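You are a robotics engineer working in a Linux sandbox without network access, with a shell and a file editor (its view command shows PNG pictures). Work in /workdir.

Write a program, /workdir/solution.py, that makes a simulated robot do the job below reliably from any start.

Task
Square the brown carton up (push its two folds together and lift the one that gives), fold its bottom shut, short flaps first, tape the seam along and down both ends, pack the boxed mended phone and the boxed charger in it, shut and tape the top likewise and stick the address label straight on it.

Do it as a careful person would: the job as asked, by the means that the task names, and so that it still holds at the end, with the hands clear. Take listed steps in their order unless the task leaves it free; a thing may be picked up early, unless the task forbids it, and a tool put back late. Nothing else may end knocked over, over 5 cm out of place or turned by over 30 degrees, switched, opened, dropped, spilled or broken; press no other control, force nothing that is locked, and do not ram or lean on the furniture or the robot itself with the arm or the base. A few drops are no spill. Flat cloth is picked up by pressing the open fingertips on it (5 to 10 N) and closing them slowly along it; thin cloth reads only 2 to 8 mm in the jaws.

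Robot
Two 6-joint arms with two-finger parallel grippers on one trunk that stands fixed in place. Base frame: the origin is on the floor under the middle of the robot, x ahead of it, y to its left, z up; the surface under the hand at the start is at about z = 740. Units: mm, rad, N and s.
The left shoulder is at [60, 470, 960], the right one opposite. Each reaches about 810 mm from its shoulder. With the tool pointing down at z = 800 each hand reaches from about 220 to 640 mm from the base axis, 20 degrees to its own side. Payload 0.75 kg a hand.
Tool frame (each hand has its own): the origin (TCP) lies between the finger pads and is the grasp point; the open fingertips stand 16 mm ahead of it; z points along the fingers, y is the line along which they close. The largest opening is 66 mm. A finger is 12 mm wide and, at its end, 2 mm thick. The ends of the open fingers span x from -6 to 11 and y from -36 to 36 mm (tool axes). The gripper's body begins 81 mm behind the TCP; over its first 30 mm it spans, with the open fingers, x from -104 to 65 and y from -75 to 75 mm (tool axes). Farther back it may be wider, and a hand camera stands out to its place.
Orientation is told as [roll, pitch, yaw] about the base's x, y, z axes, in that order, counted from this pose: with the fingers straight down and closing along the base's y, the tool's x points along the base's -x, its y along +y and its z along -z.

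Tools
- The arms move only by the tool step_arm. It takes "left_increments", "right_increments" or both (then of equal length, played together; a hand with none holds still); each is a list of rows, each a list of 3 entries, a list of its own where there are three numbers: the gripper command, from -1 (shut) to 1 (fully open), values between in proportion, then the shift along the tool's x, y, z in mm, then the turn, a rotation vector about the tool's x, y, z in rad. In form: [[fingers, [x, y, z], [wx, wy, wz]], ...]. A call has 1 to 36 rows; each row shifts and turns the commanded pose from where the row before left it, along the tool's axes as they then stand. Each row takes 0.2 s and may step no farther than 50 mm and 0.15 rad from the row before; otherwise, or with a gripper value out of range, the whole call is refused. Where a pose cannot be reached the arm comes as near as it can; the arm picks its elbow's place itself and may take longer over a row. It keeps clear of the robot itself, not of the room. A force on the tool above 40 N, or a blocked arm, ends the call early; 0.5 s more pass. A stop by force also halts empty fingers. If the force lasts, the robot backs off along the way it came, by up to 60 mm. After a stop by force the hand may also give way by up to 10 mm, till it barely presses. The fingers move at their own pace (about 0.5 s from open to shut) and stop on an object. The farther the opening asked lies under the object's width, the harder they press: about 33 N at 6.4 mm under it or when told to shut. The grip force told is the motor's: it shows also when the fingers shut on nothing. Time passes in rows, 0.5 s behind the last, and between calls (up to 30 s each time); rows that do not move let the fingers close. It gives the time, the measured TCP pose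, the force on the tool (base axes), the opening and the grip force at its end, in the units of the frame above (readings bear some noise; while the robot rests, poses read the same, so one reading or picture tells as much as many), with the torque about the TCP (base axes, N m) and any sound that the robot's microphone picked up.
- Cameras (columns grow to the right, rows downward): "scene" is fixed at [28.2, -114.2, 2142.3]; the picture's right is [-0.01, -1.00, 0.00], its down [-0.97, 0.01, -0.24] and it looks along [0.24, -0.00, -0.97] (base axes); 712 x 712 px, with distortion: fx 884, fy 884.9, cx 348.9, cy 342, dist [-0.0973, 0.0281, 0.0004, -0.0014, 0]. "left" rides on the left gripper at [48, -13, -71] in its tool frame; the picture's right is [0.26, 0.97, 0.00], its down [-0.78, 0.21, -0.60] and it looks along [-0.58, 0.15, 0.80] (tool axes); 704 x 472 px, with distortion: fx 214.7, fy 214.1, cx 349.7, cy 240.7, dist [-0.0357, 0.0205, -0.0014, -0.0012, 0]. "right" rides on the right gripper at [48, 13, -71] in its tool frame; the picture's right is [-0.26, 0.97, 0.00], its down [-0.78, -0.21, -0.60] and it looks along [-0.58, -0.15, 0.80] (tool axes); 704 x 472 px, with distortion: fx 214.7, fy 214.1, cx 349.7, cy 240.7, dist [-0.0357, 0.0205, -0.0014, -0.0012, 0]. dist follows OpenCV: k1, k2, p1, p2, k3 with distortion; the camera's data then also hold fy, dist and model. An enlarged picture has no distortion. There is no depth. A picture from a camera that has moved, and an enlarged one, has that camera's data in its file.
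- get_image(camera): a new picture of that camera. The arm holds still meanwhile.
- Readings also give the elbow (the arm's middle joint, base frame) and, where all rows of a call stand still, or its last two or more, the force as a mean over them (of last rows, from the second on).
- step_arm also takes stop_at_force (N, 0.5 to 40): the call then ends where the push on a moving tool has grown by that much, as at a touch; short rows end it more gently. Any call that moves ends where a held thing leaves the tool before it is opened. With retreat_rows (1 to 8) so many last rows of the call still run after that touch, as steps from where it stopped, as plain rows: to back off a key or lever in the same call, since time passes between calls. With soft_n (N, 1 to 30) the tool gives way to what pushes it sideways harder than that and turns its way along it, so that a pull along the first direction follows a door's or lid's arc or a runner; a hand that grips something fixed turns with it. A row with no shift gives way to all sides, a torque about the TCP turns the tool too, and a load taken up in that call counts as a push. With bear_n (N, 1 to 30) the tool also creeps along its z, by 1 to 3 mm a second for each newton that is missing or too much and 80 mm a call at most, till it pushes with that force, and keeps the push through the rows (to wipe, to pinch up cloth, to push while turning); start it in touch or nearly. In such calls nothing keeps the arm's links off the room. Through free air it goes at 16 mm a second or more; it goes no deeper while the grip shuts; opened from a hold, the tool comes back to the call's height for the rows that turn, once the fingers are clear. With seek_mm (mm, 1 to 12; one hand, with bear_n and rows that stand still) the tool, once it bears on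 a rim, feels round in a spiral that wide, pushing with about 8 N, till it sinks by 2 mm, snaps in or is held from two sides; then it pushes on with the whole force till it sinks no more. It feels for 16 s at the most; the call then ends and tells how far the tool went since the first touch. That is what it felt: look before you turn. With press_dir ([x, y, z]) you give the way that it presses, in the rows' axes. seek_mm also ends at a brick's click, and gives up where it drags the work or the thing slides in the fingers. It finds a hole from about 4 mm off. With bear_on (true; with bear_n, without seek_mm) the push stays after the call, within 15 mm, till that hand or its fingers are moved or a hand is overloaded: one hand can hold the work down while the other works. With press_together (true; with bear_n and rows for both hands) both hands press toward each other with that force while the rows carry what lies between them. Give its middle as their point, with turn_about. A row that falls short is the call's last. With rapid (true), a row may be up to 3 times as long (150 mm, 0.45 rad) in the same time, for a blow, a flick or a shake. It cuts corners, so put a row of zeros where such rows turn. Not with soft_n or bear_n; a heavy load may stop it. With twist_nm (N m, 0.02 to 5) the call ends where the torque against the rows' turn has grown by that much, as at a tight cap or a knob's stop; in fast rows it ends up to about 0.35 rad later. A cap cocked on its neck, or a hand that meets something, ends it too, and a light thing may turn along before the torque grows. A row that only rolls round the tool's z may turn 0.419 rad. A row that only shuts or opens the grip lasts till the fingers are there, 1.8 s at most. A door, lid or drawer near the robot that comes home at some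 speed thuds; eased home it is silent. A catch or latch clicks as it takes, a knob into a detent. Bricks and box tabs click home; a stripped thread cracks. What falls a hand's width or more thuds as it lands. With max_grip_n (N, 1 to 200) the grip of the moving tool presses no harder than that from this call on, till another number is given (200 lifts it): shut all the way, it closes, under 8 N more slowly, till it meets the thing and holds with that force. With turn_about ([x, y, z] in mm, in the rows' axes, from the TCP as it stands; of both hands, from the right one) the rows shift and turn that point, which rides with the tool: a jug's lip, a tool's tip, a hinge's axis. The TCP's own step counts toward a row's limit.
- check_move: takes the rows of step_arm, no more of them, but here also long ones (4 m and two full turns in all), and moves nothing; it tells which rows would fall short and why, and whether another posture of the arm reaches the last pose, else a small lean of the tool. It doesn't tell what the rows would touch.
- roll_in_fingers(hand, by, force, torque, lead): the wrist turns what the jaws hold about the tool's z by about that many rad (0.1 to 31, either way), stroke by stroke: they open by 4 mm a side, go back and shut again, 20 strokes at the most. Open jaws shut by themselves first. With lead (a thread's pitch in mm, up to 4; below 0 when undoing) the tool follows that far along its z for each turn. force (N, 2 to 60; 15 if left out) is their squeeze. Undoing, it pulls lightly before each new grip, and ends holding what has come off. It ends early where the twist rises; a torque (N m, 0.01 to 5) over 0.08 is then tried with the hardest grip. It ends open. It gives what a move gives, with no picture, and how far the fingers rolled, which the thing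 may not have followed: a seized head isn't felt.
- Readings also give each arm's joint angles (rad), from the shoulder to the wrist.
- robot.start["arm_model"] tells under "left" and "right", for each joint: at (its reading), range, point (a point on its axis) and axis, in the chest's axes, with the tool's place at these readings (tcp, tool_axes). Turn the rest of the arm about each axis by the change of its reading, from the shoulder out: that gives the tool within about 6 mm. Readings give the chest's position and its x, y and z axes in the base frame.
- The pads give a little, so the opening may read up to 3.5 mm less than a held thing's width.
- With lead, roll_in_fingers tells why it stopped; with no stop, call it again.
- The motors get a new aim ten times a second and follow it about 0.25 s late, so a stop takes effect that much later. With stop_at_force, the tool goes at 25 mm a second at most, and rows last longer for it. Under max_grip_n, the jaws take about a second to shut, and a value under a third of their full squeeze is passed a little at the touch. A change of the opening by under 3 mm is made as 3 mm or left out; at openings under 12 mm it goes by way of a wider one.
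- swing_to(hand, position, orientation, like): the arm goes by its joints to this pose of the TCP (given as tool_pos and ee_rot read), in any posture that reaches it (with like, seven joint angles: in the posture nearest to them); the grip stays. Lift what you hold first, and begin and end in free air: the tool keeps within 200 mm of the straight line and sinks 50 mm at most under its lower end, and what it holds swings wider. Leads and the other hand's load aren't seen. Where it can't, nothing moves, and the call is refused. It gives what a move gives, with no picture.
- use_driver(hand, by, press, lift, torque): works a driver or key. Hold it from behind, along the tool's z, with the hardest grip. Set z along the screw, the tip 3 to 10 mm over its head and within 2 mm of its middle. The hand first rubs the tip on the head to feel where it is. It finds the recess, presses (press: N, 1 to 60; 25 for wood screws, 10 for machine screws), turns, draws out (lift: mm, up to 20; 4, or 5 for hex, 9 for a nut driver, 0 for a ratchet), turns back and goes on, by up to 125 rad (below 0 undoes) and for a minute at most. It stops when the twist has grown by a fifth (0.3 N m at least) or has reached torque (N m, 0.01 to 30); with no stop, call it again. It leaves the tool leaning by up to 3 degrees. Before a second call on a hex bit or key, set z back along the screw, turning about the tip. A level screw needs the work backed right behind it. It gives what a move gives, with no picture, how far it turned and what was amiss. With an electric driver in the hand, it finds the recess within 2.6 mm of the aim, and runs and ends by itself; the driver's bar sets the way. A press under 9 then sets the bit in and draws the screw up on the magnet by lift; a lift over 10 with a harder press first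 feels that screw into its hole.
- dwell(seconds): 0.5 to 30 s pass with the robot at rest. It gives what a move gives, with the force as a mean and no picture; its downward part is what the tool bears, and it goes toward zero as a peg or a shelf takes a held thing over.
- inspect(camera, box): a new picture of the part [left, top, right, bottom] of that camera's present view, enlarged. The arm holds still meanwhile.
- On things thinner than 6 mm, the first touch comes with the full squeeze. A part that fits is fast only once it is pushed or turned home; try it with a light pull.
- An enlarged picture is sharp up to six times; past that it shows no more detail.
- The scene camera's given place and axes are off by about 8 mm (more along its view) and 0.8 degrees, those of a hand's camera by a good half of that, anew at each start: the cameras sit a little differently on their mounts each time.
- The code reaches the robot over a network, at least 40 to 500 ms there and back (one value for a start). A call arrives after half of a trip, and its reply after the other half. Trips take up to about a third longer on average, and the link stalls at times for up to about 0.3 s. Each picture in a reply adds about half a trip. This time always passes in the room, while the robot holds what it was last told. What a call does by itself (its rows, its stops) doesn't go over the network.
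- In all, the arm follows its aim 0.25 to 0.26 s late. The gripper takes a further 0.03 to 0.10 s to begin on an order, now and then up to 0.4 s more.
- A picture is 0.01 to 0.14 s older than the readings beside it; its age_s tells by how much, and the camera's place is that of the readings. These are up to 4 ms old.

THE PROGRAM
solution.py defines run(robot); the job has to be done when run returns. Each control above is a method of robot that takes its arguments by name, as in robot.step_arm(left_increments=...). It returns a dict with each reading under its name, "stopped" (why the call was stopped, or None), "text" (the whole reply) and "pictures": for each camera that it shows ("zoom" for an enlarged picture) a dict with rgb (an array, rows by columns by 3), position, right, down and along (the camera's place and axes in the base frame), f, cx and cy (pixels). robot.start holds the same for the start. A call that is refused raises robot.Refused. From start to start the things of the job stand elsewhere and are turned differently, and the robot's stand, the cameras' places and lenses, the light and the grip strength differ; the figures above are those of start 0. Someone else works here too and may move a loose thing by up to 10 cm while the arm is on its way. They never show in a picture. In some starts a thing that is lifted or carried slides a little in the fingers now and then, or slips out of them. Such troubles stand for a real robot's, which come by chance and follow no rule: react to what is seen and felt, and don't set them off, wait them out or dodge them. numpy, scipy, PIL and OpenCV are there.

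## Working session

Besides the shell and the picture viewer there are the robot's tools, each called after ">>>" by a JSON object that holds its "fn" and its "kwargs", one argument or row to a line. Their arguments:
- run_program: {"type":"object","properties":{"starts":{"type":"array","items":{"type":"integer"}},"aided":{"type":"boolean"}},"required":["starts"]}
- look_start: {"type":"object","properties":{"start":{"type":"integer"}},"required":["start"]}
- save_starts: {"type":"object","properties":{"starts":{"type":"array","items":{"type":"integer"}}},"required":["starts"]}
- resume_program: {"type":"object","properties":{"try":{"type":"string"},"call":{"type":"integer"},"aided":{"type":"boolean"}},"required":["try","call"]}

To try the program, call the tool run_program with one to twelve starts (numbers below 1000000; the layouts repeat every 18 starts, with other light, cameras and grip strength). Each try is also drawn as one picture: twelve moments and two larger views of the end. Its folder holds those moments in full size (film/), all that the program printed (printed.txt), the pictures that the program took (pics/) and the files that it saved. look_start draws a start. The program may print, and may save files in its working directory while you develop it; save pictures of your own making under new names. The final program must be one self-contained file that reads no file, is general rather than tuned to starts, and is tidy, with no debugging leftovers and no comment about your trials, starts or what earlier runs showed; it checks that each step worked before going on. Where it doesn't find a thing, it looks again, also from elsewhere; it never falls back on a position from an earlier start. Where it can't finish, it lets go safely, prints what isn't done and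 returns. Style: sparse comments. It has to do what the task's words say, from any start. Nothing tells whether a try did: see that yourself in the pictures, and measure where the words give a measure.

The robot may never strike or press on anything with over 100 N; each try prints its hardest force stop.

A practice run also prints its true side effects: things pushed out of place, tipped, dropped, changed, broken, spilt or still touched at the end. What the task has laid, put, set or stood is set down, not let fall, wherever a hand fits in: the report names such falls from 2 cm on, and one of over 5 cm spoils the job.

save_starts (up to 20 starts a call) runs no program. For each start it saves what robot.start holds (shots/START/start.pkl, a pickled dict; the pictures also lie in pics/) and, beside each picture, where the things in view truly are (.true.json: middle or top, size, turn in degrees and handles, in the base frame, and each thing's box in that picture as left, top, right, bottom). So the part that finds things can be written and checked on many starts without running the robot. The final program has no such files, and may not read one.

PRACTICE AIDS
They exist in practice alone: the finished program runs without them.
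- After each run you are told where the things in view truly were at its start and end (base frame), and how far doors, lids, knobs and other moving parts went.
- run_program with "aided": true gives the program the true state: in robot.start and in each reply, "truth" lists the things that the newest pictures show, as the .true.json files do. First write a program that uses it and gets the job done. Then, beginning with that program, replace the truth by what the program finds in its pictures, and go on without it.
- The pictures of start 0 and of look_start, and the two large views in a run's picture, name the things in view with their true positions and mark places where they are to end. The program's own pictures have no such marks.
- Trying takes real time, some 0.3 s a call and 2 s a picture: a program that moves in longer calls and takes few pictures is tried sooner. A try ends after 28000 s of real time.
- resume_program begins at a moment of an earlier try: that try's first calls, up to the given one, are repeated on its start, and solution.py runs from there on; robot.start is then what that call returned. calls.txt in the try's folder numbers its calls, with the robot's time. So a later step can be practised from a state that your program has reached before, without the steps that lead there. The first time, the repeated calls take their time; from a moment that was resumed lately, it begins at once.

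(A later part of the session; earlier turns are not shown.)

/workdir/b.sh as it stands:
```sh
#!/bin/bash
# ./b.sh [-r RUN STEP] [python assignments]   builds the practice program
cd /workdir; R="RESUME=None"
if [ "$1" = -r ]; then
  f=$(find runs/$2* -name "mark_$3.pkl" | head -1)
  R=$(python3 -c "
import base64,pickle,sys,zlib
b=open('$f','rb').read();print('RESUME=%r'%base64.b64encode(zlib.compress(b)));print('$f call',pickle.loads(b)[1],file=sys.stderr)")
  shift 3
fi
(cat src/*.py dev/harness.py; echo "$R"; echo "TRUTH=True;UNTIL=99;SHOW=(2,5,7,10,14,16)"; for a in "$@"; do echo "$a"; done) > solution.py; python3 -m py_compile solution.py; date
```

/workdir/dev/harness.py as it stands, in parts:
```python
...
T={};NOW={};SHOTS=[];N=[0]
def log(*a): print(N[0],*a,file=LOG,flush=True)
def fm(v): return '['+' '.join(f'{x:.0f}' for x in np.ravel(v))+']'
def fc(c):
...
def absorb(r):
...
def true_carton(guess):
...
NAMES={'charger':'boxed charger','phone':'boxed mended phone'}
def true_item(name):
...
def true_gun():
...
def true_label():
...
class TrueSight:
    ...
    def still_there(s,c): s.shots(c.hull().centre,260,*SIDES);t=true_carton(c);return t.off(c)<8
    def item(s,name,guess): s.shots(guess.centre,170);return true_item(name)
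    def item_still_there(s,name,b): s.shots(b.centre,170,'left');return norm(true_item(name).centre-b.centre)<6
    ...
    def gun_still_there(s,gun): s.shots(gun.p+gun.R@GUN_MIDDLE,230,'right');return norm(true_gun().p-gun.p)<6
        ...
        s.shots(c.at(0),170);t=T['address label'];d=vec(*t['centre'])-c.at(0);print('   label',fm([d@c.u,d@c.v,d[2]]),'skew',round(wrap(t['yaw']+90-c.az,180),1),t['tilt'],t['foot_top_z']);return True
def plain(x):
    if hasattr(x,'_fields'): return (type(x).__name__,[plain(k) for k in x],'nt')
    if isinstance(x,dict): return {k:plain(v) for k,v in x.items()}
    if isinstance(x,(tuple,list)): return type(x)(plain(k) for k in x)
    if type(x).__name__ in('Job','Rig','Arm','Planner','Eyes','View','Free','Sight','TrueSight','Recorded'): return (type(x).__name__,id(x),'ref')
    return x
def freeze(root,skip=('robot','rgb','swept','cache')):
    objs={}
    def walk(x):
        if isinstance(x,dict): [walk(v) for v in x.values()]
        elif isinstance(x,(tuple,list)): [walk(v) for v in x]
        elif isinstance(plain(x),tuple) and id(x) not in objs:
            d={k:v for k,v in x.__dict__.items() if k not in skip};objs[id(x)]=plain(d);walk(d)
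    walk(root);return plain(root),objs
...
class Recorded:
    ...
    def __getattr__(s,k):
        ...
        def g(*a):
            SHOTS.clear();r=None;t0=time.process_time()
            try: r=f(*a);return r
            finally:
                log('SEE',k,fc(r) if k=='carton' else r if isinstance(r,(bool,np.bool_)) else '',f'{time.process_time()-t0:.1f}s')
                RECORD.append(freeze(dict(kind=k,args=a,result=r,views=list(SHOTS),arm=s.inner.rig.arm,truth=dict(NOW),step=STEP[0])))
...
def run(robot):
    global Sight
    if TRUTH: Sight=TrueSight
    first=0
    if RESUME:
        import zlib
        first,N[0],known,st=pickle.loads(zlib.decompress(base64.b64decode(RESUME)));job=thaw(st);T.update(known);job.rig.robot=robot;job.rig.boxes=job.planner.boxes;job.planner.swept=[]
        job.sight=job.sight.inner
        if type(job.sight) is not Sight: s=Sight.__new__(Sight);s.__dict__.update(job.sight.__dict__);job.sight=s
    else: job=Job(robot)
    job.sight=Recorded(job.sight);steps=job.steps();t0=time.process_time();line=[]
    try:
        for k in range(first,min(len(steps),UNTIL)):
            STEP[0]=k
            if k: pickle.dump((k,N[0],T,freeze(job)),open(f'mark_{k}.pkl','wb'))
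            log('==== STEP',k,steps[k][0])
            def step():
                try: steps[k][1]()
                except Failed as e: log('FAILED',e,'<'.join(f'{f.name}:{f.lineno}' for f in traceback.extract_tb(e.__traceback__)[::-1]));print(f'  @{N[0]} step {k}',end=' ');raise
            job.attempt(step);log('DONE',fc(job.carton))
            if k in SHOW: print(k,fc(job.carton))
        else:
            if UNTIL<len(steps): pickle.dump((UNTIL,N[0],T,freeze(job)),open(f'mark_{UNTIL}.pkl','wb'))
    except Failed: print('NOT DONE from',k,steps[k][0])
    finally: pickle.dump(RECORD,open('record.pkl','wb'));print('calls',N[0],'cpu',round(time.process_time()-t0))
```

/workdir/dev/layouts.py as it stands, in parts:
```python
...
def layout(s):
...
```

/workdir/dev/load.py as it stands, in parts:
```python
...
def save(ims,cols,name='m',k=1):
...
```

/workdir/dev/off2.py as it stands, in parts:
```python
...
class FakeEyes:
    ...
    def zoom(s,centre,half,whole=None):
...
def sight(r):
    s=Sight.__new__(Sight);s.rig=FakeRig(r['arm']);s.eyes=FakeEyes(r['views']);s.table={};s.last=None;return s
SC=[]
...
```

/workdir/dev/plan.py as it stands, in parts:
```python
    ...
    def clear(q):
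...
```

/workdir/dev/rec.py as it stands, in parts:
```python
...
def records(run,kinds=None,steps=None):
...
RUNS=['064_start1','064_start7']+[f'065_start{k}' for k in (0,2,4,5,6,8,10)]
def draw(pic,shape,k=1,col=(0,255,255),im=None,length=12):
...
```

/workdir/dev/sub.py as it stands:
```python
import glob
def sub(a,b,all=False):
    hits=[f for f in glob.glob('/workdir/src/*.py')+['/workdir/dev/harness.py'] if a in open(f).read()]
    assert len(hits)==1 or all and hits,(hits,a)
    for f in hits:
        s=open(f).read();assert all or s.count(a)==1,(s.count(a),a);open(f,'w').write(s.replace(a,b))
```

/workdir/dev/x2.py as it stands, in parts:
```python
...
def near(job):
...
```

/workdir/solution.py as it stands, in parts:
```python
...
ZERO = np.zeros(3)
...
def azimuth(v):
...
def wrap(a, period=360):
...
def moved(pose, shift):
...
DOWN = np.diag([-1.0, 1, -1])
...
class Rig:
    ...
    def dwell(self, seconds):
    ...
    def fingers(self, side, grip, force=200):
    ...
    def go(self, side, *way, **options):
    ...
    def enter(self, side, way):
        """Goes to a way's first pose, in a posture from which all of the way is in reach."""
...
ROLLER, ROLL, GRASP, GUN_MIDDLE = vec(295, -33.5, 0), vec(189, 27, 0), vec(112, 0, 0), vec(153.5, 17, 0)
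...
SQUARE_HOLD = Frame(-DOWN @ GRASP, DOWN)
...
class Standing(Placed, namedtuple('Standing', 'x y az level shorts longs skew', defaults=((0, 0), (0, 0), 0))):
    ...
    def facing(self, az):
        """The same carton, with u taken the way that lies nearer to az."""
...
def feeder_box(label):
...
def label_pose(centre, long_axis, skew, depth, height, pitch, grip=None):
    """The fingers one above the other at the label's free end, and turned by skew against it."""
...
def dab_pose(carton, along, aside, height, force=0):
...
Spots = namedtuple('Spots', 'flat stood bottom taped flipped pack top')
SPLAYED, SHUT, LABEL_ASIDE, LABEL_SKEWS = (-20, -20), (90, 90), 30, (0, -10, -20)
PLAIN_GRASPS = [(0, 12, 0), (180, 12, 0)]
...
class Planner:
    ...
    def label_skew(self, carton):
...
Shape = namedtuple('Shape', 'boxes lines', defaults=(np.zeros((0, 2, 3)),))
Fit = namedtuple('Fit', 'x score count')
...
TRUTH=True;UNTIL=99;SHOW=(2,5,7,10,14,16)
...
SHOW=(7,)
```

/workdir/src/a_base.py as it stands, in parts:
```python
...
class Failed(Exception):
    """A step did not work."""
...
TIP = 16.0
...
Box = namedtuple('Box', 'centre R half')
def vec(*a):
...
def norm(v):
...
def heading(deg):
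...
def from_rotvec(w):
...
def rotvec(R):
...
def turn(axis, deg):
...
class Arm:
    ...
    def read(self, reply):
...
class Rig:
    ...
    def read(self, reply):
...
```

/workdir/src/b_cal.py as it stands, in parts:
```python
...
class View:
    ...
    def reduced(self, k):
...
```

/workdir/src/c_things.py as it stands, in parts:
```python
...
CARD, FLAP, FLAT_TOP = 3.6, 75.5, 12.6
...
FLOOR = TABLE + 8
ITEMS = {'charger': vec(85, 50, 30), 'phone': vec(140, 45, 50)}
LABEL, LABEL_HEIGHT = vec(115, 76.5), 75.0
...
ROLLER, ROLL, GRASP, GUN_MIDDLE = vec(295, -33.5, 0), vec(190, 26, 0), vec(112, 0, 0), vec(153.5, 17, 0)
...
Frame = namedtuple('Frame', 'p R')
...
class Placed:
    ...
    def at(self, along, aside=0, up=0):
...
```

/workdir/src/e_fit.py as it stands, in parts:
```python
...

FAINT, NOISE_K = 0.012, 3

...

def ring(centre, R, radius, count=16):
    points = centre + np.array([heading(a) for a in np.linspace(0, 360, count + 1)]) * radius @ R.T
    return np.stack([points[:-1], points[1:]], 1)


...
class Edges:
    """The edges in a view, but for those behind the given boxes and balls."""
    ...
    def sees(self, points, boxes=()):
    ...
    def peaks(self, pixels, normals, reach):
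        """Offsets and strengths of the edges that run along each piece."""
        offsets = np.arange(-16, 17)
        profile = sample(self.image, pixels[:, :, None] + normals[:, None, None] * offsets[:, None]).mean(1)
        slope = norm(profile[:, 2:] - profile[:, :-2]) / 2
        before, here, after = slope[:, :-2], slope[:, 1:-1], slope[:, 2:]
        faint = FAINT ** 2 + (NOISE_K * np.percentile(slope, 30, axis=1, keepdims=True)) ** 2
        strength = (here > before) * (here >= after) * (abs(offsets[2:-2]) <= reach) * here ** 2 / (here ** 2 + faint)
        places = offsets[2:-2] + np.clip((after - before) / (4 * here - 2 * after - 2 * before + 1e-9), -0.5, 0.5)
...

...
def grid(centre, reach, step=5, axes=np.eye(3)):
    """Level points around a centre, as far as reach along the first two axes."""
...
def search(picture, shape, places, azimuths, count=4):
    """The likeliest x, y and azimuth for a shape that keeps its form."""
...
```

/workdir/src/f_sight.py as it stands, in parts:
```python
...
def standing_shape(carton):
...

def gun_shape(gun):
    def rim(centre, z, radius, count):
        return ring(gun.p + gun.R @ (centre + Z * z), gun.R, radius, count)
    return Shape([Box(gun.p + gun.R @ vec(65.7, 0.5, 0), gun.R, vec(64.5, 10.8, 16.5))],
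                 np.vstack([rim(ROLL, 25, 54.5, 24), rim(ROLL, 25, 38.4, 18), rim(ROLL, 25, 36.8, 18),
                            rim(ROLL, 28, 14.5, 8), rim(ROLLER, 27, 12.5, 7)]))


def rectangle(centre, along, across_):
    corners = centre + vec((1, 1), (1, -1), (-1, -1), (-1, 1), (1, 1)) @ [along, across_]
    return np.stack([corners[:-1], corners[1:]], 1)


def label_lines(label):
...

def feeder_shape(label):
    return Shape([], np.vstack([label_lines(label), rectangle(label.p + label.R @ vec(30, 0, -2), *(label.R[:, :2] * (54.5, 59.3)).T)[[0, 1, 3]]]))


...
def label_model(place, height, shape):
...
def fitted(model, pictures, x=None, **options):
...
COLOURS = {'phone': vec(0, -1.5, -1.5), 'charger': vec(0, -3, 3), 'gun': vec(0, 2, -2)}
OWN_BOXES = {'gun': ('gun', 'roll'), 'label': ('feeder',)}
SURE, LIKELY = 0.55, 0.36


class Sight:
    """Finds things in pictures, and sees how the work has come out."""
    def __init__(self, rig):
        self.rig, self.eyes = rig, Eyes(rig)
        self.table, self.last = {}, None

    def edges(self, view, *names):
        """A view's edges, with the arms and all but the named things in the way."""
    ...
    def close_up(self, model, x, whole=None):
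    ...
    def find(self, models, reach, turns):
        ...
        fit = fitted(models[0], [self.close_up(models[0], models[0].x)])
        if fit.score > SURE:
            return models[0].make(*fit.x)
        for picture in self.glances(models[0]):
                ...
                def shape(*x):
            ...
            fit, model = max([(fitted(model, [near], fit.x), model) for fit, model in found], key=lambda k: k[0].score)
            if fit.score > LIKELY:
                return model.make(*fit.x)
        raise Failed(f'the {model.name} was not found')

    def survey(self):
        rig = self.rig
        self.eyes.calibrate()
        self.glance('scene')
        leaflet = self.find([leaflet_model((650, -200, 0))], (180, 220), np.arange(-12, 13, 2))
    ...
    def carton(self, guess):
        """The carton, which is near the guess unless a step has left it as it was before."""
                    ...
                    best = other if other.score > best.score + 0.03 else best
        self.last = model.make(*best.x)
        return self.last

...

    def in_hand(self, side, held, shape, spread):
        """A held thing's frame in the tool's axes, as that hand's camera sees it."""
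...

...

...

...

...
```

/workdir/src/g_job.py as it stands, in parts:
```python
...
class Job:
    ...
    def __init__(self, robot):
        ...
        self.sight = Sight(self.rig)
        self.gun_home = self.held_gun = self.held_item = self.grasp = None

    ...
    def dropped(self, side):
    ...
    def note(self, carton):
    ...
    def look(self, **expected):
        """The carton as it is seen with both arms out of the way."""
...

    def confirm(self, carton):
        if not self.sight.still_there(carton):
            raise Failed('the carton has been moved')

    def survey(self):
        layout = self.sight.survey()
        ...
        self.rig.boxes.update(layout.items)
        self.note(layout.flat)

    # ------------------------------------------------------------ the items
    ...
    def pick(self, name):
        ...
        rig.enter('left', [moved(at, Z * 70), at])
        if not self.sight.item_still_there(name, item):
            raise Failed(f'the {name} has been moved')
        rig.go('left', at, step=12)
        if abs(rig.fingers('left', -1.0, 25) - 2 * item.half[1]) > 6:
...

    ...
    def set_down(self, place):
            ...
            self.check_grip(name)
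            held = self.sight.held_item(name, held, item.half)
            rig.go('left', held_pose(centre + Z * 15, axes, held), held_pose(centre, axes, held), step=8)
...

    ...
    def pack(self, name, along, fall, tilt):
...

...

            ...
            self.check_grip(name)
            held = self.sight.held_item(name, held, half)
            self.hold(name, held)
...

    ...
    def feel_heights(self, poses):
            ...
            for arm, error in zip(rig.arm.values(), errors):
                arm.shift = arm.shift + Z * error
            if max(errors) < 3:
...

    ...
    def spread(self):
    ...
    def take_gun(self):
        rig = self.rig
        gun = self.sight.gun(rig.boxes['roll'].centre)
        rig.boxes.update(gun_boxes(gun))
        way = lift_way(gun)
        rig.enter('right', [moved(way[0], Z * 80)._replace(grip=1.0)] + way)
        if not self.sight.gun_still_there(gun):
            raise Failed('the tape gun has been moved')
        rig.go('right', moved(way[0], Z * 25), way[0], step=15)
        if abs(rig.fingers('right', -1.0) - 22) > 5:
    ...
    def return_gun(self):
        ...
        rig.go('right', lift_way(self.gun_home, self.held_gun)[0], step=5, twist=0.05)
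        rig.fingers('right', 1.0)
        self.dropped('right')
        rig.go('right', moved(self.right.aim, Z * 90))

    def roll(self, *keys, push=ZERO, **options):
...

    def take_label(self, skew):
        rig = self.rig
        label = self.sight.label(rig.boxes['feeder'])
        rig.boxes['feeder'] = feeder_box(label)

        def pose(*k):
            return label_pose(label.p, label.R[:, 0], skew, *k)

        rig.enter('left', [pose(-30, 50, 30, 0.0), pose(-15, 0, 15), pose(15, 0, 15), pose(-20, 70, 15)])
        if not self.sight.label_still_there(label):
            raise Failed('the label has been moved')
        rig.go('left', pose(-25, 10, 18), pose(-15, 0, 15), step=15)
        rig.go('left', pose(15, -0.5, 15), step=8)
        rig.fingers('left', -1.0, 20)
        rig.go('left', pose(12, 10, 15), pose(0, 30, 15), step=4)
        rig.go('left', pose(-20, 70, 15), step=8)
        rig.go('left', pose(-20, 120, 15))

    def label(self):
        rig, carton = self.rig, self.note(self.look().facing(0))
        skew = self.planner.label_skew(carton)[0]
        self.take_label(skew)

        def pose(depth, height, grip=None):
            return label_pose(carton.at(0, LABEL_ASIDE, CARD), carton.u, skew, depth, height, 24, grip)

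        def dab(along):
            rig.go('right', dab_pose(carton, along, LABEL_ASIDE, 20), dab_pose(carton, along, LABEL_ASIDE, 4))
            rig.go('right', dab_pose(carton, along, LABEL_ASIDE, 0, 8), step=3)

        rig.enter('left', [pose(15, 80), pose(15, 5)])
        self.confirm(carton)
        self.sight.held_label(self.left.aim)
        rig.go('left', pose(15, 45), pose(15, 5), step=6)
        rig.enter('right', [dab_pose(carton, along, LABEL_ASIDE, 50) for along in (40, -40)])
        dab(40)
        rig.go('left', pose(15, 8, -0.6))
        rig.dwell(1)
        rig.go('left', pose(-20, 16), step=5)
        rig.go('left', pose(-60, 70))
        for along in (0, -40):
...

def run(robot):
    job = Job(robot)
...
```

View /workdir/pics/m.png

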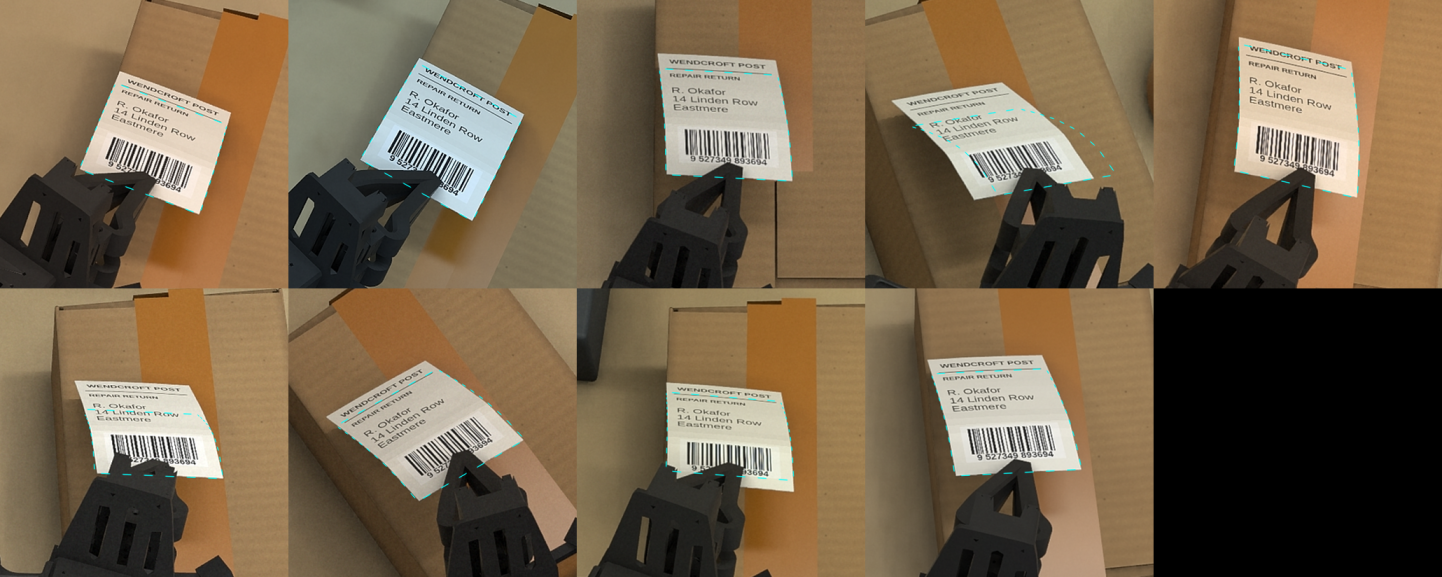

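```bash
cd /workdir && cat > /tmp/ed.py <<'E'
import sys;sys.path.insert(0,'dev')
from sub import sub
s=open('src/f_sight.py').read()
s=s[:s.index("    def in_hand(")]+'''    def confirm(self, name, *sides):
        """Fails if the thing is no longer seen where it was found, unless that doubt has just proved idle."""
        model, score = self.found[name]
        if norm(self.doubted.pop(name, np.inf) - model.x[:2]) < 5:
            return
        for camera in ('scene',) + sides:
            fit = fitted(model, [self.close_up(model, model.x) if camera == 'scene' else self.edges(self.eyes.picture(camera), name)])
            if fit.score > min(0.5, 0.8 * score) and norm(fit.x[:2] - model.x[:2]) < 7:
                return
        self.doubted[name] = model.x[:2]
        raise Failed(f'the {name} may have been moved')

    def in_hand(self, side, held, shape, spread):
        """A held thing's frame in the tool's axes, as that hand's camera sees it."""
        arm, view = self.rig.arm[side], self.eyes.picture(side)
        coarse, fine = Edges(view.reduced(4)), Edges(view.reduced(2))

        def make(*x):
            R = from_rotvec(np.radians(x[3:]))
            return Frame(R @ held.p + x[:3], R @ held.R)

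        def seen(*x):
            p, R = make(*x)
            return shape(Frame(arm.p + arm.R @ p, arm.R @ R))

        best = Fit(np.zeros(6), 0.2, 0)
        for dx, dz, pitch in product((0, -12, 12), (0, 12), (0, -10, 10)):
            start = vec(dx, 0, dz, 0, pitch, 0)
            x = refine([coarse], seen, start, spread, rounds=((10, 1.5), (5, 0.8)), length=10).x
            fit = refine([fine], seen, x, spread, rounds=((6, 1.2), (4, 0.8)), length=7, guess=start)
            best = fit if fit.score > best.score + 0.03 else best
        return make(*best.x * (1, 0, 1, 0, 1, spread[5] > 2))

    def held_item(self, held, half):
        return self.in_hand('left', held, lambda item: Shape([Box(*item, half - 0.5)]), (6, 2, 6, 1, 5, 1))

    def held_gun(self, held):
        return self.in_hand('right', held, held_gun_shape, (6, 2, 6, 1, 4, 5))

    def held_label(self, skew):
        """How far the label has slid along and aside in the left fingers, and has turned there."""
        arm = self.rig.arm['left']
        picture = Edges(self.eyes.zoom(arm.p + arm.R[:, 2] * 50, 170))
        fit = max([refine([picture], lambda *x: hanging_label_shape(arm, skew, *x), (along, aside, twist, 23, -1), (5, 5, 4, 4, 1.5))
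                   for along, aside, twist in product((2, 12), (0, -10, 10), (-1, -11, 9))], key=lambda fit: fit.score)
        return fit.x[:3] if fit.score > 0.45 else None

    def inside(self, name, carton):
        picture = Edges(self.near.view, standing_shape(carton).boxes)
        points = grid(vec(carton.x, carton.y, FLOOR + ITEMS[name][2]), (105, 70), 5, turn(Z, carton.az))
        tone = picture.at(points[picture.sees(points)])
        return ((tone - np.median(tone, 0)) @ COLOURS[name] > 0.7).sum() * 25 > 0.3 * ITEMS[name][:2].prod()

    def taped(self, carton):
        """Whether the seam differs in tone from the card beside it all along."""
        tone = self.near.at(grid(carton.at(0, 0, CARD), (100, 45), 5, turn(Z, carton.az)))[::4]
        return norm(np.median(tone[:, 6:13], 1) - np.median(tone[:, [0, 1, 2, -3, -2, -1]], 1)).min() > 0.06

    def label_at(self, centre, az):
        """The azimuth of a label that lies near there, if one does."""
        model = label_model((*centre[:2], az), centre[2], lambda label: Shape([], label_lines(label)))
        picture = self.close_up(model, model.x)
        starts = search(picture, lambda *x: model.shape(model.make(*x)), grid(centre, 30, 3).reshape(-1, 3), az + np.arange(-21, 22, 3))
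        fit = max([fitted(model, [picture], x) for x in [model.x] + starts], key=lambda fit: fit.score)
        return fit.x[2] if fit.score > 0.5 else None
'''
open('src/f_sight.py','w').write(s)
sub('''def gun_shape(gun):
    def rim(centre, z, radius, count):
        return ring(gun.p + gun.R @ (centre + Z * z), gun.R, radius, count)
    return Shape([Box(gun.p + gun.R @ vec(65.7, 0.5, 0), gun.R, vec(64.5, 10.8, 16.5))],
                 np.vstack([rim(ROLL, 25, 54.5, 24), rim(ROLL, 25, 38.4, 18), rim(ROLL, 25, 36.8, 18),
                            rim(ROLL, 28, 14.5, 8), rim(ROLLER, 27, 12.5, 7)]))
''','''def rims(gun, *arcs):
    return np.vstack([arc(gun.p + gun.R @ (centre + Z * z), gun.R, *rest) for centre, z, *rest in arcs])


def gun_shape(gun):
    return Shape([Box(gun.p + gun.R @ vec(65.7, 0.5, 0), gun.R, vec(64.5, 10.8, 16.5))],
                 rims(gun, (ROLL, 25, 54.5, 24), (ROLL, 25, 38.4, 18), (ROLL, 25, 36.8, 18), (ROLL, 28, 14.5, 8), (ROLLER, 27, 12.5, 7)))


def held_gun_shape(gun):
    """What the camera of the hand that holds it makes out."""
    gun = gun._replace(p=gun.p + gun.R @ SEEN_AHEAD)
    return Shape([], np.vstack([rectangle(gun.p + gun.R @ vec(64, 0, 13.4), *(gun.R[:, :2] * (64, 11)).T),
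                                rims(gun, (ROLL, 24, 54.7, 12, 175, 365), (ROLL, 24, 37.8, 10, 175, 365),
                                     (ROLL, 28.6, 14.4, 5, 175, 365), (ROLLER, 25.6, 12.3, 4, -100, 100))]))
''')
sub('''def ring(centre, R, radius, count=16):
    points = centre + np.array([heading(a) for a in np.linspace(0, 360, count + 1)]) * radius @ R.T
    return np.stack([points[:-1], points[1:]], 1)
''','''def polyline(points):
    return np.stack([points[:-1], points[1:]], 1)


def arc(centre, R, radius, count, first=0, last=360):
    return polyline(centre + np.array([heading(a) for a in np.linspace(first, last, count + 1)]) * radius @ R.T)
''')
sub('''    corners = centre + vec((1, 1), (1, -1), (-1, -1), (-1, 1), (1, 1)) @ [along, across_]
    return np.stack([corners[:-1], corners[1:]], 1)
''','''    return polyline(centre + vec((1, 1), (1, -1), (-1, -1), (-1, 1), (1, 1)) @ [along, aside])
''')
sub("def rectangle(centre, along, across_):","def rectangle(centre, along, aside):")
sub('''def feeder_shape(label):''','''def hanging_label_shape(arm, skew, along, aside, twist, droop, roll):
    up = arm.R[:, 1] * np.sign(arm.R[2, 1])
    d = turn(up, twist - skew) @ arm.R[:, 2]
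    side = turn(d, roll) @ np.cross(up, d)
    spine = [arm.p + arm.R[:, 2] * TIP + d * (along - 15) + side * aside]
    for bend in (0, 0.45, 0.75, 0.92, 1):
        spine.append(spine[-1] + turn(side, droop * bend) @ d * LABEL[0] / 5)
    left, right = (spine + side * LABEL[1] * k for k in (0.5, -0.5))
    return Shape([], polyline(np.vstack([left, right[::-1], left[:1]])))


def feeder_shape(label):''')
sub("SURE, LIKELY = 0.55, 0.36","SURE, LIKELY = 0.55, 0.36\nSEEN_AHEAD = vec(5.5, 0, 0)")
sub("        self.table, self.last = {}, None","        self.table, self.found, self.doubted = {}, {}, {}\n        self.last = self.near = None")
sub('''        if fit.score > SURE:
            return models[0].make(*fit.x)''','''        if fit.score > SURE:
            return self.keep(models[0], fit)''')
sub('''            if fit.score > LIKELY:
                return model.make(*fit.x)
        raise Failed(f'the {model.name} was not found')
''','''            if fit.score > LIKELY:
                return self.keep(model, fit)
        raise Failed(f'the {model.name} was not found')

    def keep(self, model, fit):
        self.found[model.name] = model._replace(x=fit.x), fit.score
        return model.make(*fit.x)
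''')
sub("        self.last = model.make(*best.x)\n","        self.last = self.keep(model, best)\n")
sub("FAINT, NOISE_K = 0.012, 3","FAINT = 0.012")
sub("(NOISE_K * np","(3 * np")
sub("arm.shift = arm.shift + Z * error","arm.shift += Z * error  # in place: the hand's camera shares it")
E
python3 /tmp/ed.py && cd dev && sed -i 's/s.table={};s.last=None/s.table={};s.found={};s.doubted={};s.last=None/' off2.py && cat > t10.py <<'E'
exec(open('off2.py').read())
ims=[];_r=refine;L=[]
def refine(p,sh,*a,**k):
    f=_r(p,sh,*a,**k);L.append((f,p,sh));return f
def par(h,h0): R=h.R@h0.R.T;return np.r_[h.p-R@h0.p,np.degrees(rotvec(R))]
for run in RUNS[1::2]+RUNS[4:5]+RUNS[6:7]:
    for r in records(run,['held_item']):
        name,held,half=r['args'];s=sight(r);L.clear();t0=time.time();h=s.held_item(held,half);a=r['arm']['left'];t=r['truth'].get(NAMES[name])
        f,p,sh=max(L[1::2],key=lambda k:k[0].score)
        print(run,name,par(h,held).round(1),round(f.score,2),f.count,'truth dp',t and fm(a.R.T@(vec(*t['centre'])-a.p)-h.p),t and t['tilt'],'tilt',round(np.degrees(np.arccos((a.R@h.R)[2,2]))),f'{time.time()-t0:.1f}s')
        ims.append(draw(p[0],sh(*f.x),k=2,length=7)[100:,150:560])
save(ims[::3],4,k=.8)
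E
python3 t10.py
```

```text
064_start7 phone [-1.1  0.  -3.3 -0.  -0.2 -0. ] 0.74 27 truth dp [-1 -4 2] 1 tilt 0 0.3s
064_start7 charger [-4.8 -0.  -1.2 -0.   0.4 -0. ] 0.6 42 truth dp [-3 -2 2] 12 tilt 1 0.3s
064_start7 charger [ 2.9  0.  -3.4  0.   0.  -0. ] 0.76 43 truth dp [-1 -3 3] 1 tilt 1 0.3s
064_start7 charger [ 3.   0.  -3.6 -0.  -0.3  0. ] 0.77 43 truth dp [-1 -2 3] 0 tilt 0 0.3s
064_start7 phone [-1.8 -0.  -3.3 -0.   0.7  0. ] 0.76 28 truth dp [0 -3 2] 1 tilt 1 0.2s
064_start7 phone [-1.8 -0.  -3.3 -0.   0.4  0. ] 0.77 28 truth dp [0 -3 3] 0 tilt 1 0.2s
065_start2 phone [-7.4 -0.   0.2  0.   0.3 -0. ] 0.67 28 truth dp [6 1 -2] 12 tilt 1 0.2s
065_start2 charger [ 4.4  0.   1.2 -0.  -1.1 -0. ] 0.62 33 truth dp [-3 -2 -4] 12 tilt 1 0.2s
065_start2 charger [ 0.1 -0.  -3.4  0.  -1.7  0. ] 0.74 44 truth dp [-3 -3 1] 0 tilt 1 0.2s
065_start2 charger [ 0.2 -0.  -3.   0.  -1.7  0. ] 0.79 44 truth dp [-2 -3 1] 0 tilt 2 0.2s
065_start2 phone [ 0. -0. -1. -0.  0. -0.] 0.77 28 truth dp [-1 -3 -0] 1 tilt 1 0.2s
065_start2 phone [-0.4 -0.  -0.9 -0.   0.1 -0. ] 0.77 27 truth dp [-0 -2 -0] 1 tilt 0 0.2s
065_start5 charger [-1.7 -0.  -0.9  0.  -0.4 -0. ] 0.72 41 truth dp [5 -1 1] 0 tilt 0 0.2s
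065_start5 charger [-3.6  0.   5.5 -0.  -0.8  0. ] 0.79 38 truth dp [3 1 0] 0 tilt 1 0.2s
065_start5 charger [-3.   0.  -0.5 -0.  -1.   0. ] 0.8 38 truth dp [3 -0 1] 1 tilt 1 0.2s
065_start5 phone [-7.4  0.   1.5 -0.  -2.4  0. ] 0.77 31 truth dp [3 1 1] 3 tilt 2 0.2s
065_start5 phone [-6.4  0.   0.8 -0.  -2.4  0. ] 0.79 31 truth dp [3 1 1] 3 tilt 2 0.2s
065_start8 phone [ 2.6 -0.   4.4  0.  -1.7  0. ] 0.78 28 truth dp [-3 1 -4] 3 tilt 1 0.2s
065_start8 charger [ 3.2  0.  -0.6  0.   0.2  0. ] 0.78 45 truth dp [-3 2 -2] 0 tilt 0 0.3s
065_start8 charger [ 2.8 -0.  -0.  -0.   0.5 -0. ] 0.74 45 truth dp [-3 1 -2] 0 tilt 1 0.3s
065_start8 charger [ 2.9 -0.  -0.6 -0.   0.2 -0. ] 0.75 44 truth dp [-4 1 -2] 0 tilt 0 0.3s
065_start8 phone [2.2 0.  1.8 0.  1.1 0. ] 0.77 27 truth dp [-1 1 -3] 0 tilt 1 0.2s
065_start8 phone [1.5 0.  1.9 0.  1.2 0. ] 0.77 27 truth dp [-1 1 -3] 0 tilt 1 0.2s
065_start4 charger [-3.3 -0.  -0.1 -0.   0.   0. ] 0.79 41 truth dp [-2 -2 -1] 1 tilt 0 0.3s
065_start4 charger [ 2.6  0.  -2.1 -0.  -0.3 -0. ] 0.6 41 truth dp [2 -3 1] 13 tilt 1 0.3s
065_start4 charger [ 2.4  0.  -1.4  0.   0.7  0. ] 0.62 41 truth dp [2 -3 1] 12 tilt 1 0.3s
065_start4 phone [ 0.4  0.   2.4 -0.  -1.1 -0. ] 0.78 28 truth dp [3 -4 0] 1 tilt 1 0.2s
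065_start4 phone [ 0.9  0.   2.5 -0.  -1.2 -0. ] 0.79 29 truth dp [2 -4 1] 2 tilt 1 0.2s
065_start6 phone [ 1.5  0.  -4.4 -0.  -0.3 -0. ] 0.75 27 truth dp [-2 2 1] 1 tilt 1 0.2s
065_start6 charger [ 1.8  0.  -2.6 -0.  -0.3  0. ] 0.76 39 truth dp [-1 2 1] 0 tilt 0 0.3s
065_start6 charger [-1.4 -0.  -4.2  0.  -0.5  0. ] 0.77 39 truth dp [-1 1 2] 1 tilt 1 0.2s
065_start6 charger [-1.8 -0.  -4.3  0.  -0.7  0. ] 0.78 39 truth dp [-2 1 2] 1 tilt 1 0.3s
065_start6 phone [ 1.9  0.  -2.6  0.   1.7  0. ] 0.77 27 truth dp [0 1 2] 1 tilt 2 0.2s
065_start6 phone [ 0.7  0.  -3.3  0.   1.1  0. ] 0.78 27 truth dp [0 1 3] 0 tilt 1 0.2s
```

View /workdir/pics/m.png

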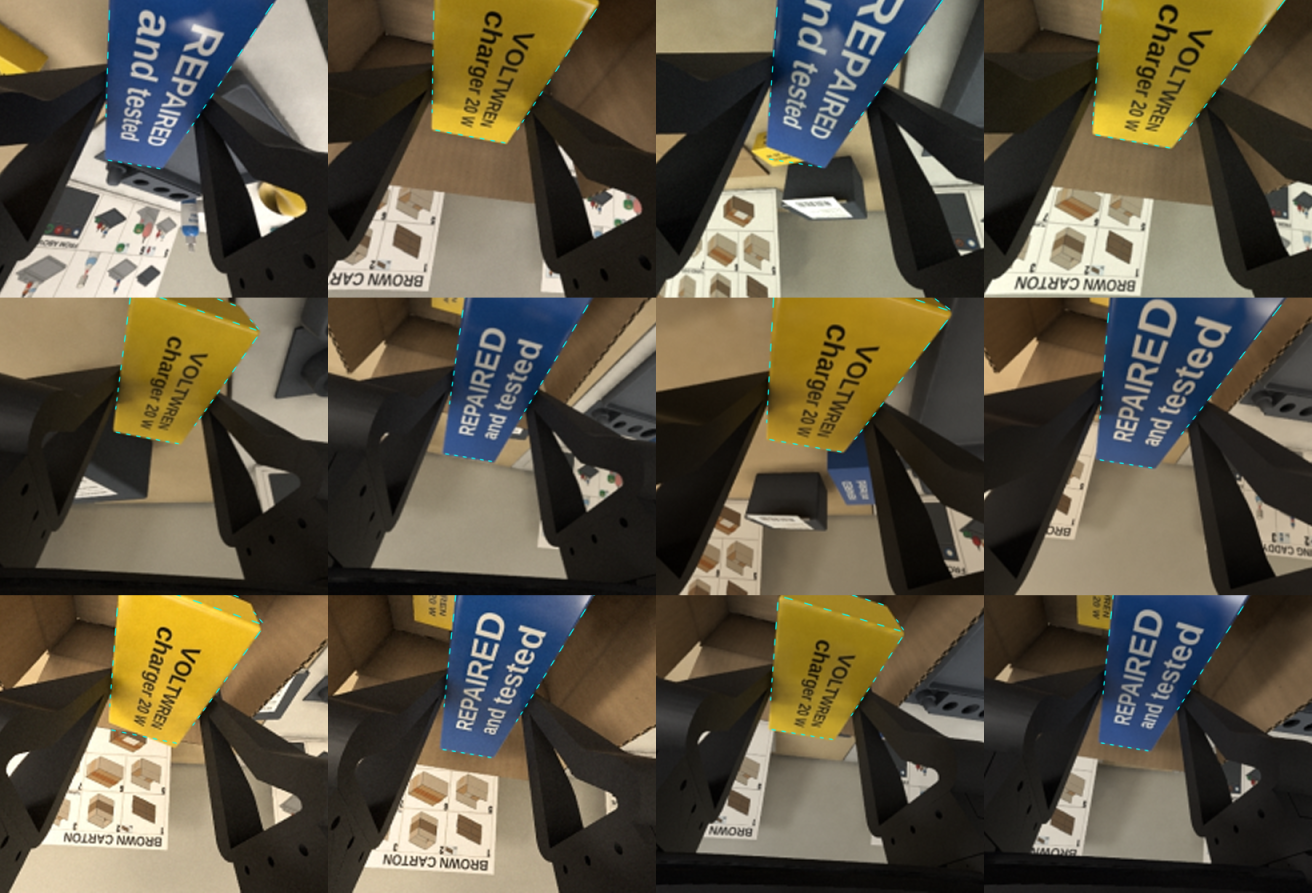

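```bash
cd /workdir && cp dev/harness.py dev/harness_truth.py.txt && cat > /tmp/ed.py <<'E'
import sys;sys.path.insert(0,'dev')
from sub import sub
sub('''    def confirm(self, carton):
        if not self.sight.still_there(carton):
            raise Failed('the carton has been moved')

''','')
for k in ('carton','flat'): sub(f"self.confirm({k})","self.sight.confirm('carton')",all=True)
sub("        self.gun_home = self.held_gun = self.held_item = self.grasp = None","        self.gun_home = self.held_gun = self.held_item = self.held_label = self.grasp = None")
sub("        self.note(layout.flat)\n","        self.gun, self.feeder = layout.gun, layout.label\n        self.note(layout.flat)\n")
sub('''        if not self.sight.item_still_there(name, item):
            raise Failed(f'the {name} has been moved')
''','''        self.sight.confirm(name, 'left')
''')
sub("held_item(name, held, item.half)","held_item(held, item.half)")
sub("held_item(name, held, half)","held_item(held, half)",all=True)
sub("        gun = self.sight.gun(rig.boxes['roll'].centre)\n","        gun = self.gun = self.sight.gun(self.gun)\n")
sub('''        if not self.sight.gun_still_there(gun):
            raise Failed('the tape gun has been moved')
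''','''        self.sight.confirm('gun', 'right')
''')
sub("        rig.fingers('right', 1.0)\n        self.dropped('right')\n","        rig.fingers('right', 1.0)\n        self.dropped('right')\n        self.gun = self.gun_home\n")
s=open('src/g_job.py').read()
a,b=s.index("    def take_label("),s.index("def run(robot)")
s=s[:a]+'''    def take_label(self, skew):
        rig = self.rig
        label = self.feeder = self.sight.label(self.feeder)
        rig.boxes['feeder'] = feeder_box(label)
        if not self.label_waits():
            raise Failed('there is no label on the feeder')

        def pose(*k):
            return label_pose(label.p, label.R[:, 0], skew, *k)

        rig.enter('left', [pose(-30, 50, 30, 0.0), pose(-15, 0, 15), pose(15, 0, 15), pose(-20, 70, 15)])
        self.sight.confirm('label', 'left')
        rig.go('left', pose(-25, 10, 18), pose(-15, 0, 15), step=15)
        rig.go('left', pose(15, -0.5, 15), step=8)
        rig.fingers('left', -1.0, 20)
        self.held_label = True
        rig.go('left', pose(12, 10, 15), pose(0, 30, 15), step=4)
        rig.go('left', pose(-20, 70, 15), step=8)
        rig.go('left', pose(-20, 120, 15))

    def label_waits(self):
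        return self.sight.label_at(self.feeder.p, azimuth(self.feeder.R[:, 0])) is not None

    def stick_label(self, carton):
        rig, skew = self.rig, self.planner.label_skew(carton)[0]
        if not self.held_label:
            self.take_label(skew)
        slid = ZERO

        def pose(depth, height, grip=None):
            axis = heading(carton.az - skew / 5 - slid[2])  # held askew, the label turns a little as it lies down
            return label_pose(carton.at(-slid[0], LABEL_ASIDE - slid[1], CARD), axis, skew, depth, height, 24, grip)

        def dab(along):
            rig.go('right', dab_pose(carton, along, LABEL_ASIDE, 20), dab_pose(carton, along, LABEL_ASIDE, 4))
            rig.go('right', dab_pose(carton, along, LABEL_ASIDE, 0, 8), step=3)

        rig.enter('left', [pose(15, 80), pose(15, 5)])
        self.sight.confirm('carton')
        seen = self.sight.held_label(skew)
        if seen is not None:
            slid = seen - np.clip(seen, (-4, -4, -4), (6, 4, 2))
        elif self.label_waits():
            self.held_label = False
            raise Failed('the label was not gripped')
        rig.go('left', pose(15, 80))
        rig.go('left', pose(15, 45), pose(15, 5), step=6)
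        rig.enter('right', [dab_pose(carton, along, LABEL_ASIDE, 50) for along in (40, -40)])
        dab(40)
        rig.go('left', pose(15, 8, -0.6))
        self.held_label = False
        rig.dwell(1)
        rig.go('left', pose(-20, 16), step=5)
        rig.go('left', pose(-60, 70))
        for along in (0, -40):
            rig.go('right', moved(self.right.aim, Z * 20))
            dab(along)
        rig.go('right', moved(self.right.aim, Z * 60))

    def label(self):
        self.stick_label(self.note(self.look().facing(0)))
        carton = self.look().facing(0)
        az = self.sight.label_at(carton.at(0, LABEL_ASIDE, CARD), carton.az)
        if az is None or abs(az - carton.az) > 6:
            raise Failed('the label is not on straight')


'''+s[b:]
open('src/g_job.py','w').write(s)
sub("SPLAYED, SHUT, LABEL_ASIDE, LABEL_SKEWS = (-20, -20), (90, 90), 30,","SPLAYED, SHUT, LABEL_ASIDE, LABEL_SKEWS = (-20, -20), (90, 90), 28,")
h=open('dev/harness.py').read()
a,b=h.index("LEAF={"),h.index("def plain(x)")
h=h[:a]+'''class Free: pass
class TrueSight: pass
def true_held_gun(a):
    t=T['red tape gun'];c,h=(a.R.T@(vec(*p)-a.p) for p in(t['centre'],t['handles'][0]));d=DOWN@(c-h)
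    G=DOWN@turn(Y,-np.degrees(np.arctan2(d[2],d[0])))@turn(Z,np.degrees(np.arctan2(d[1],np.hypot(d[0],d[2])))-10.3)
    return Frame(c-G@GUN_MIDDLE,G)
def par(h,h0): R=h.R@h0.R.T;return np.r_[h.p+h.R@GRASP-h0.p-h0.R@GRASP,np.degrees(rotvec(R))]
SCORE=[0]
_refine=refine
def refine(*a,**k):
    f=_refine(*a,**k);SCORE.append(f.score);return f
def versus(s,k,a,r):
    if r is None: return 'None'
    if k=='carton':
        try: t=true_carton(r)
        except Exception as e: return fc(r)+f' truth? {e}'
        return f"{fc(r)} sc{s.found['carton'][1]:.2f} err{fm([r.x-t.x,r.y-t.y,wrap(r.az-t.az,180)])}"+('' if type(t) is type(r) and t.level==r.level else ' WRONG STATE')+(f' true th{t.angle}' if isinstance(t,Lying) else f' true k{t.skew:.1f}')
    if k=='item': t=true_item(a[0]);return f"{a[0]} {fm(r.centre)} sc{s.found[a[0]][1]:.2f} err{fm([*(r.centre-t.centre),wrap(azimuth(r.R[:,0])-azimuth(t.R[:,0]),180)])}"
    if k in('gun','label'): t=true_gun() if k=='gun' else true_label();return f"{fm(r.p)} {azimuth(r.R[:,0]):.0f} sc{s.found[k][1]:.2f} err{fm([*(r.p-t.p),wrap(azimuth(r.R[:,0])-azimuth(t.R[:,0]))])}"
    if k=='held_gun':
        arm=s.rig.arm['right'];t=true_held_gun(arm);return f"{fm(par(r,SQUARE_HOLD))} sc{max(SCORE[2::2]):.2f} true{fm(par(t,SQUARE_HOLD))} roller err{fm(arm.R@(r.p+r.R@ROLLER-t.p-t.R@ROLLER))}"
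    if k=='held_item': return f"{fm(r.p-a[0].p)} {fm(np.degrees(rotvec(r.R@a[0].R.T)))} sc{max(SCORE[2::2]):.2f}"
    if k=='survey': return ' '.join([fc(r.flat),*[versus(s,'item',[n],b) for n,b in r.items.items()],versus(s,'gun',0,r.gun),versus(s,'label',0,r.label),f'front {r.front}'])
    return str(np.round(r,1)) if k in('held_label','label_at') else str(r)
'''+h[b:]
h=h.replace("skip=('robot','rgb','swept','cache')","skip=('robot','rgb','swept','cache','found','near')")
h=h.replace("SHOTS.clear();r=None;","SHOTS.clear();del SCORE[1:];r=None;")
h=h.replace("log('SEE',k,fc(r) if k=='carton' else r if isinstance(r,(bool,np.bool_)) else '',f'{time.process_time()-t0:.1f}s')",
"""try: text=versus(s.inner,k,a,r) if k!='confirm' else a[0]+fm(vec(*SCORE[1:])*100)
                except Exception as e: text=f'{fc(r)} ({e!r})'
                log('SEE',k,text,f'{time.process_time()-t0:.1f}s')""")
h=h.replace("    global Sight\n    if TRUTH: Sight=TrueSight\n    first=0\n","    first=0;absorb(robot.start)\n")
h=h.replace("        if type(job.sight) is not Sight: s=Sight.__new__(Sight);s.__dict__.update(job.sight.__dict__);job.sight=s\n","        job.sight.found={}\n")
h=h.replace("            if k in SHOW: print(k,fc(job.carton))\n","""            if k in SHOW: print(k,fc(job.carton))
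            if k==17 and 'address label' in T:
                c=true_carton(job.carton.facing(0));t=T['address label'];d=vec(*t['centre'])-c.at(0);print('label',fm([d@c.u,d@c.v,d[2]]),'skew',round(wrap(t['yaw']+90-c.az,180),1),t['tilt'])
""")
open('dev/harness.py','w').write(h)
E
python3 /tmp/ed.py && sed -i 's/TRUTH=True;UNTIL=99;SHOW=(2,5,7,10,14,16)/UNTIL=99;SHOW=()/' b.sh && ./b.sh && python3 -m pyflakes solution.py 2>&1 | head
```

```text
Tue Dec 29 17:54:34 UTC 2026
python3.13: No module named pyflakes
```

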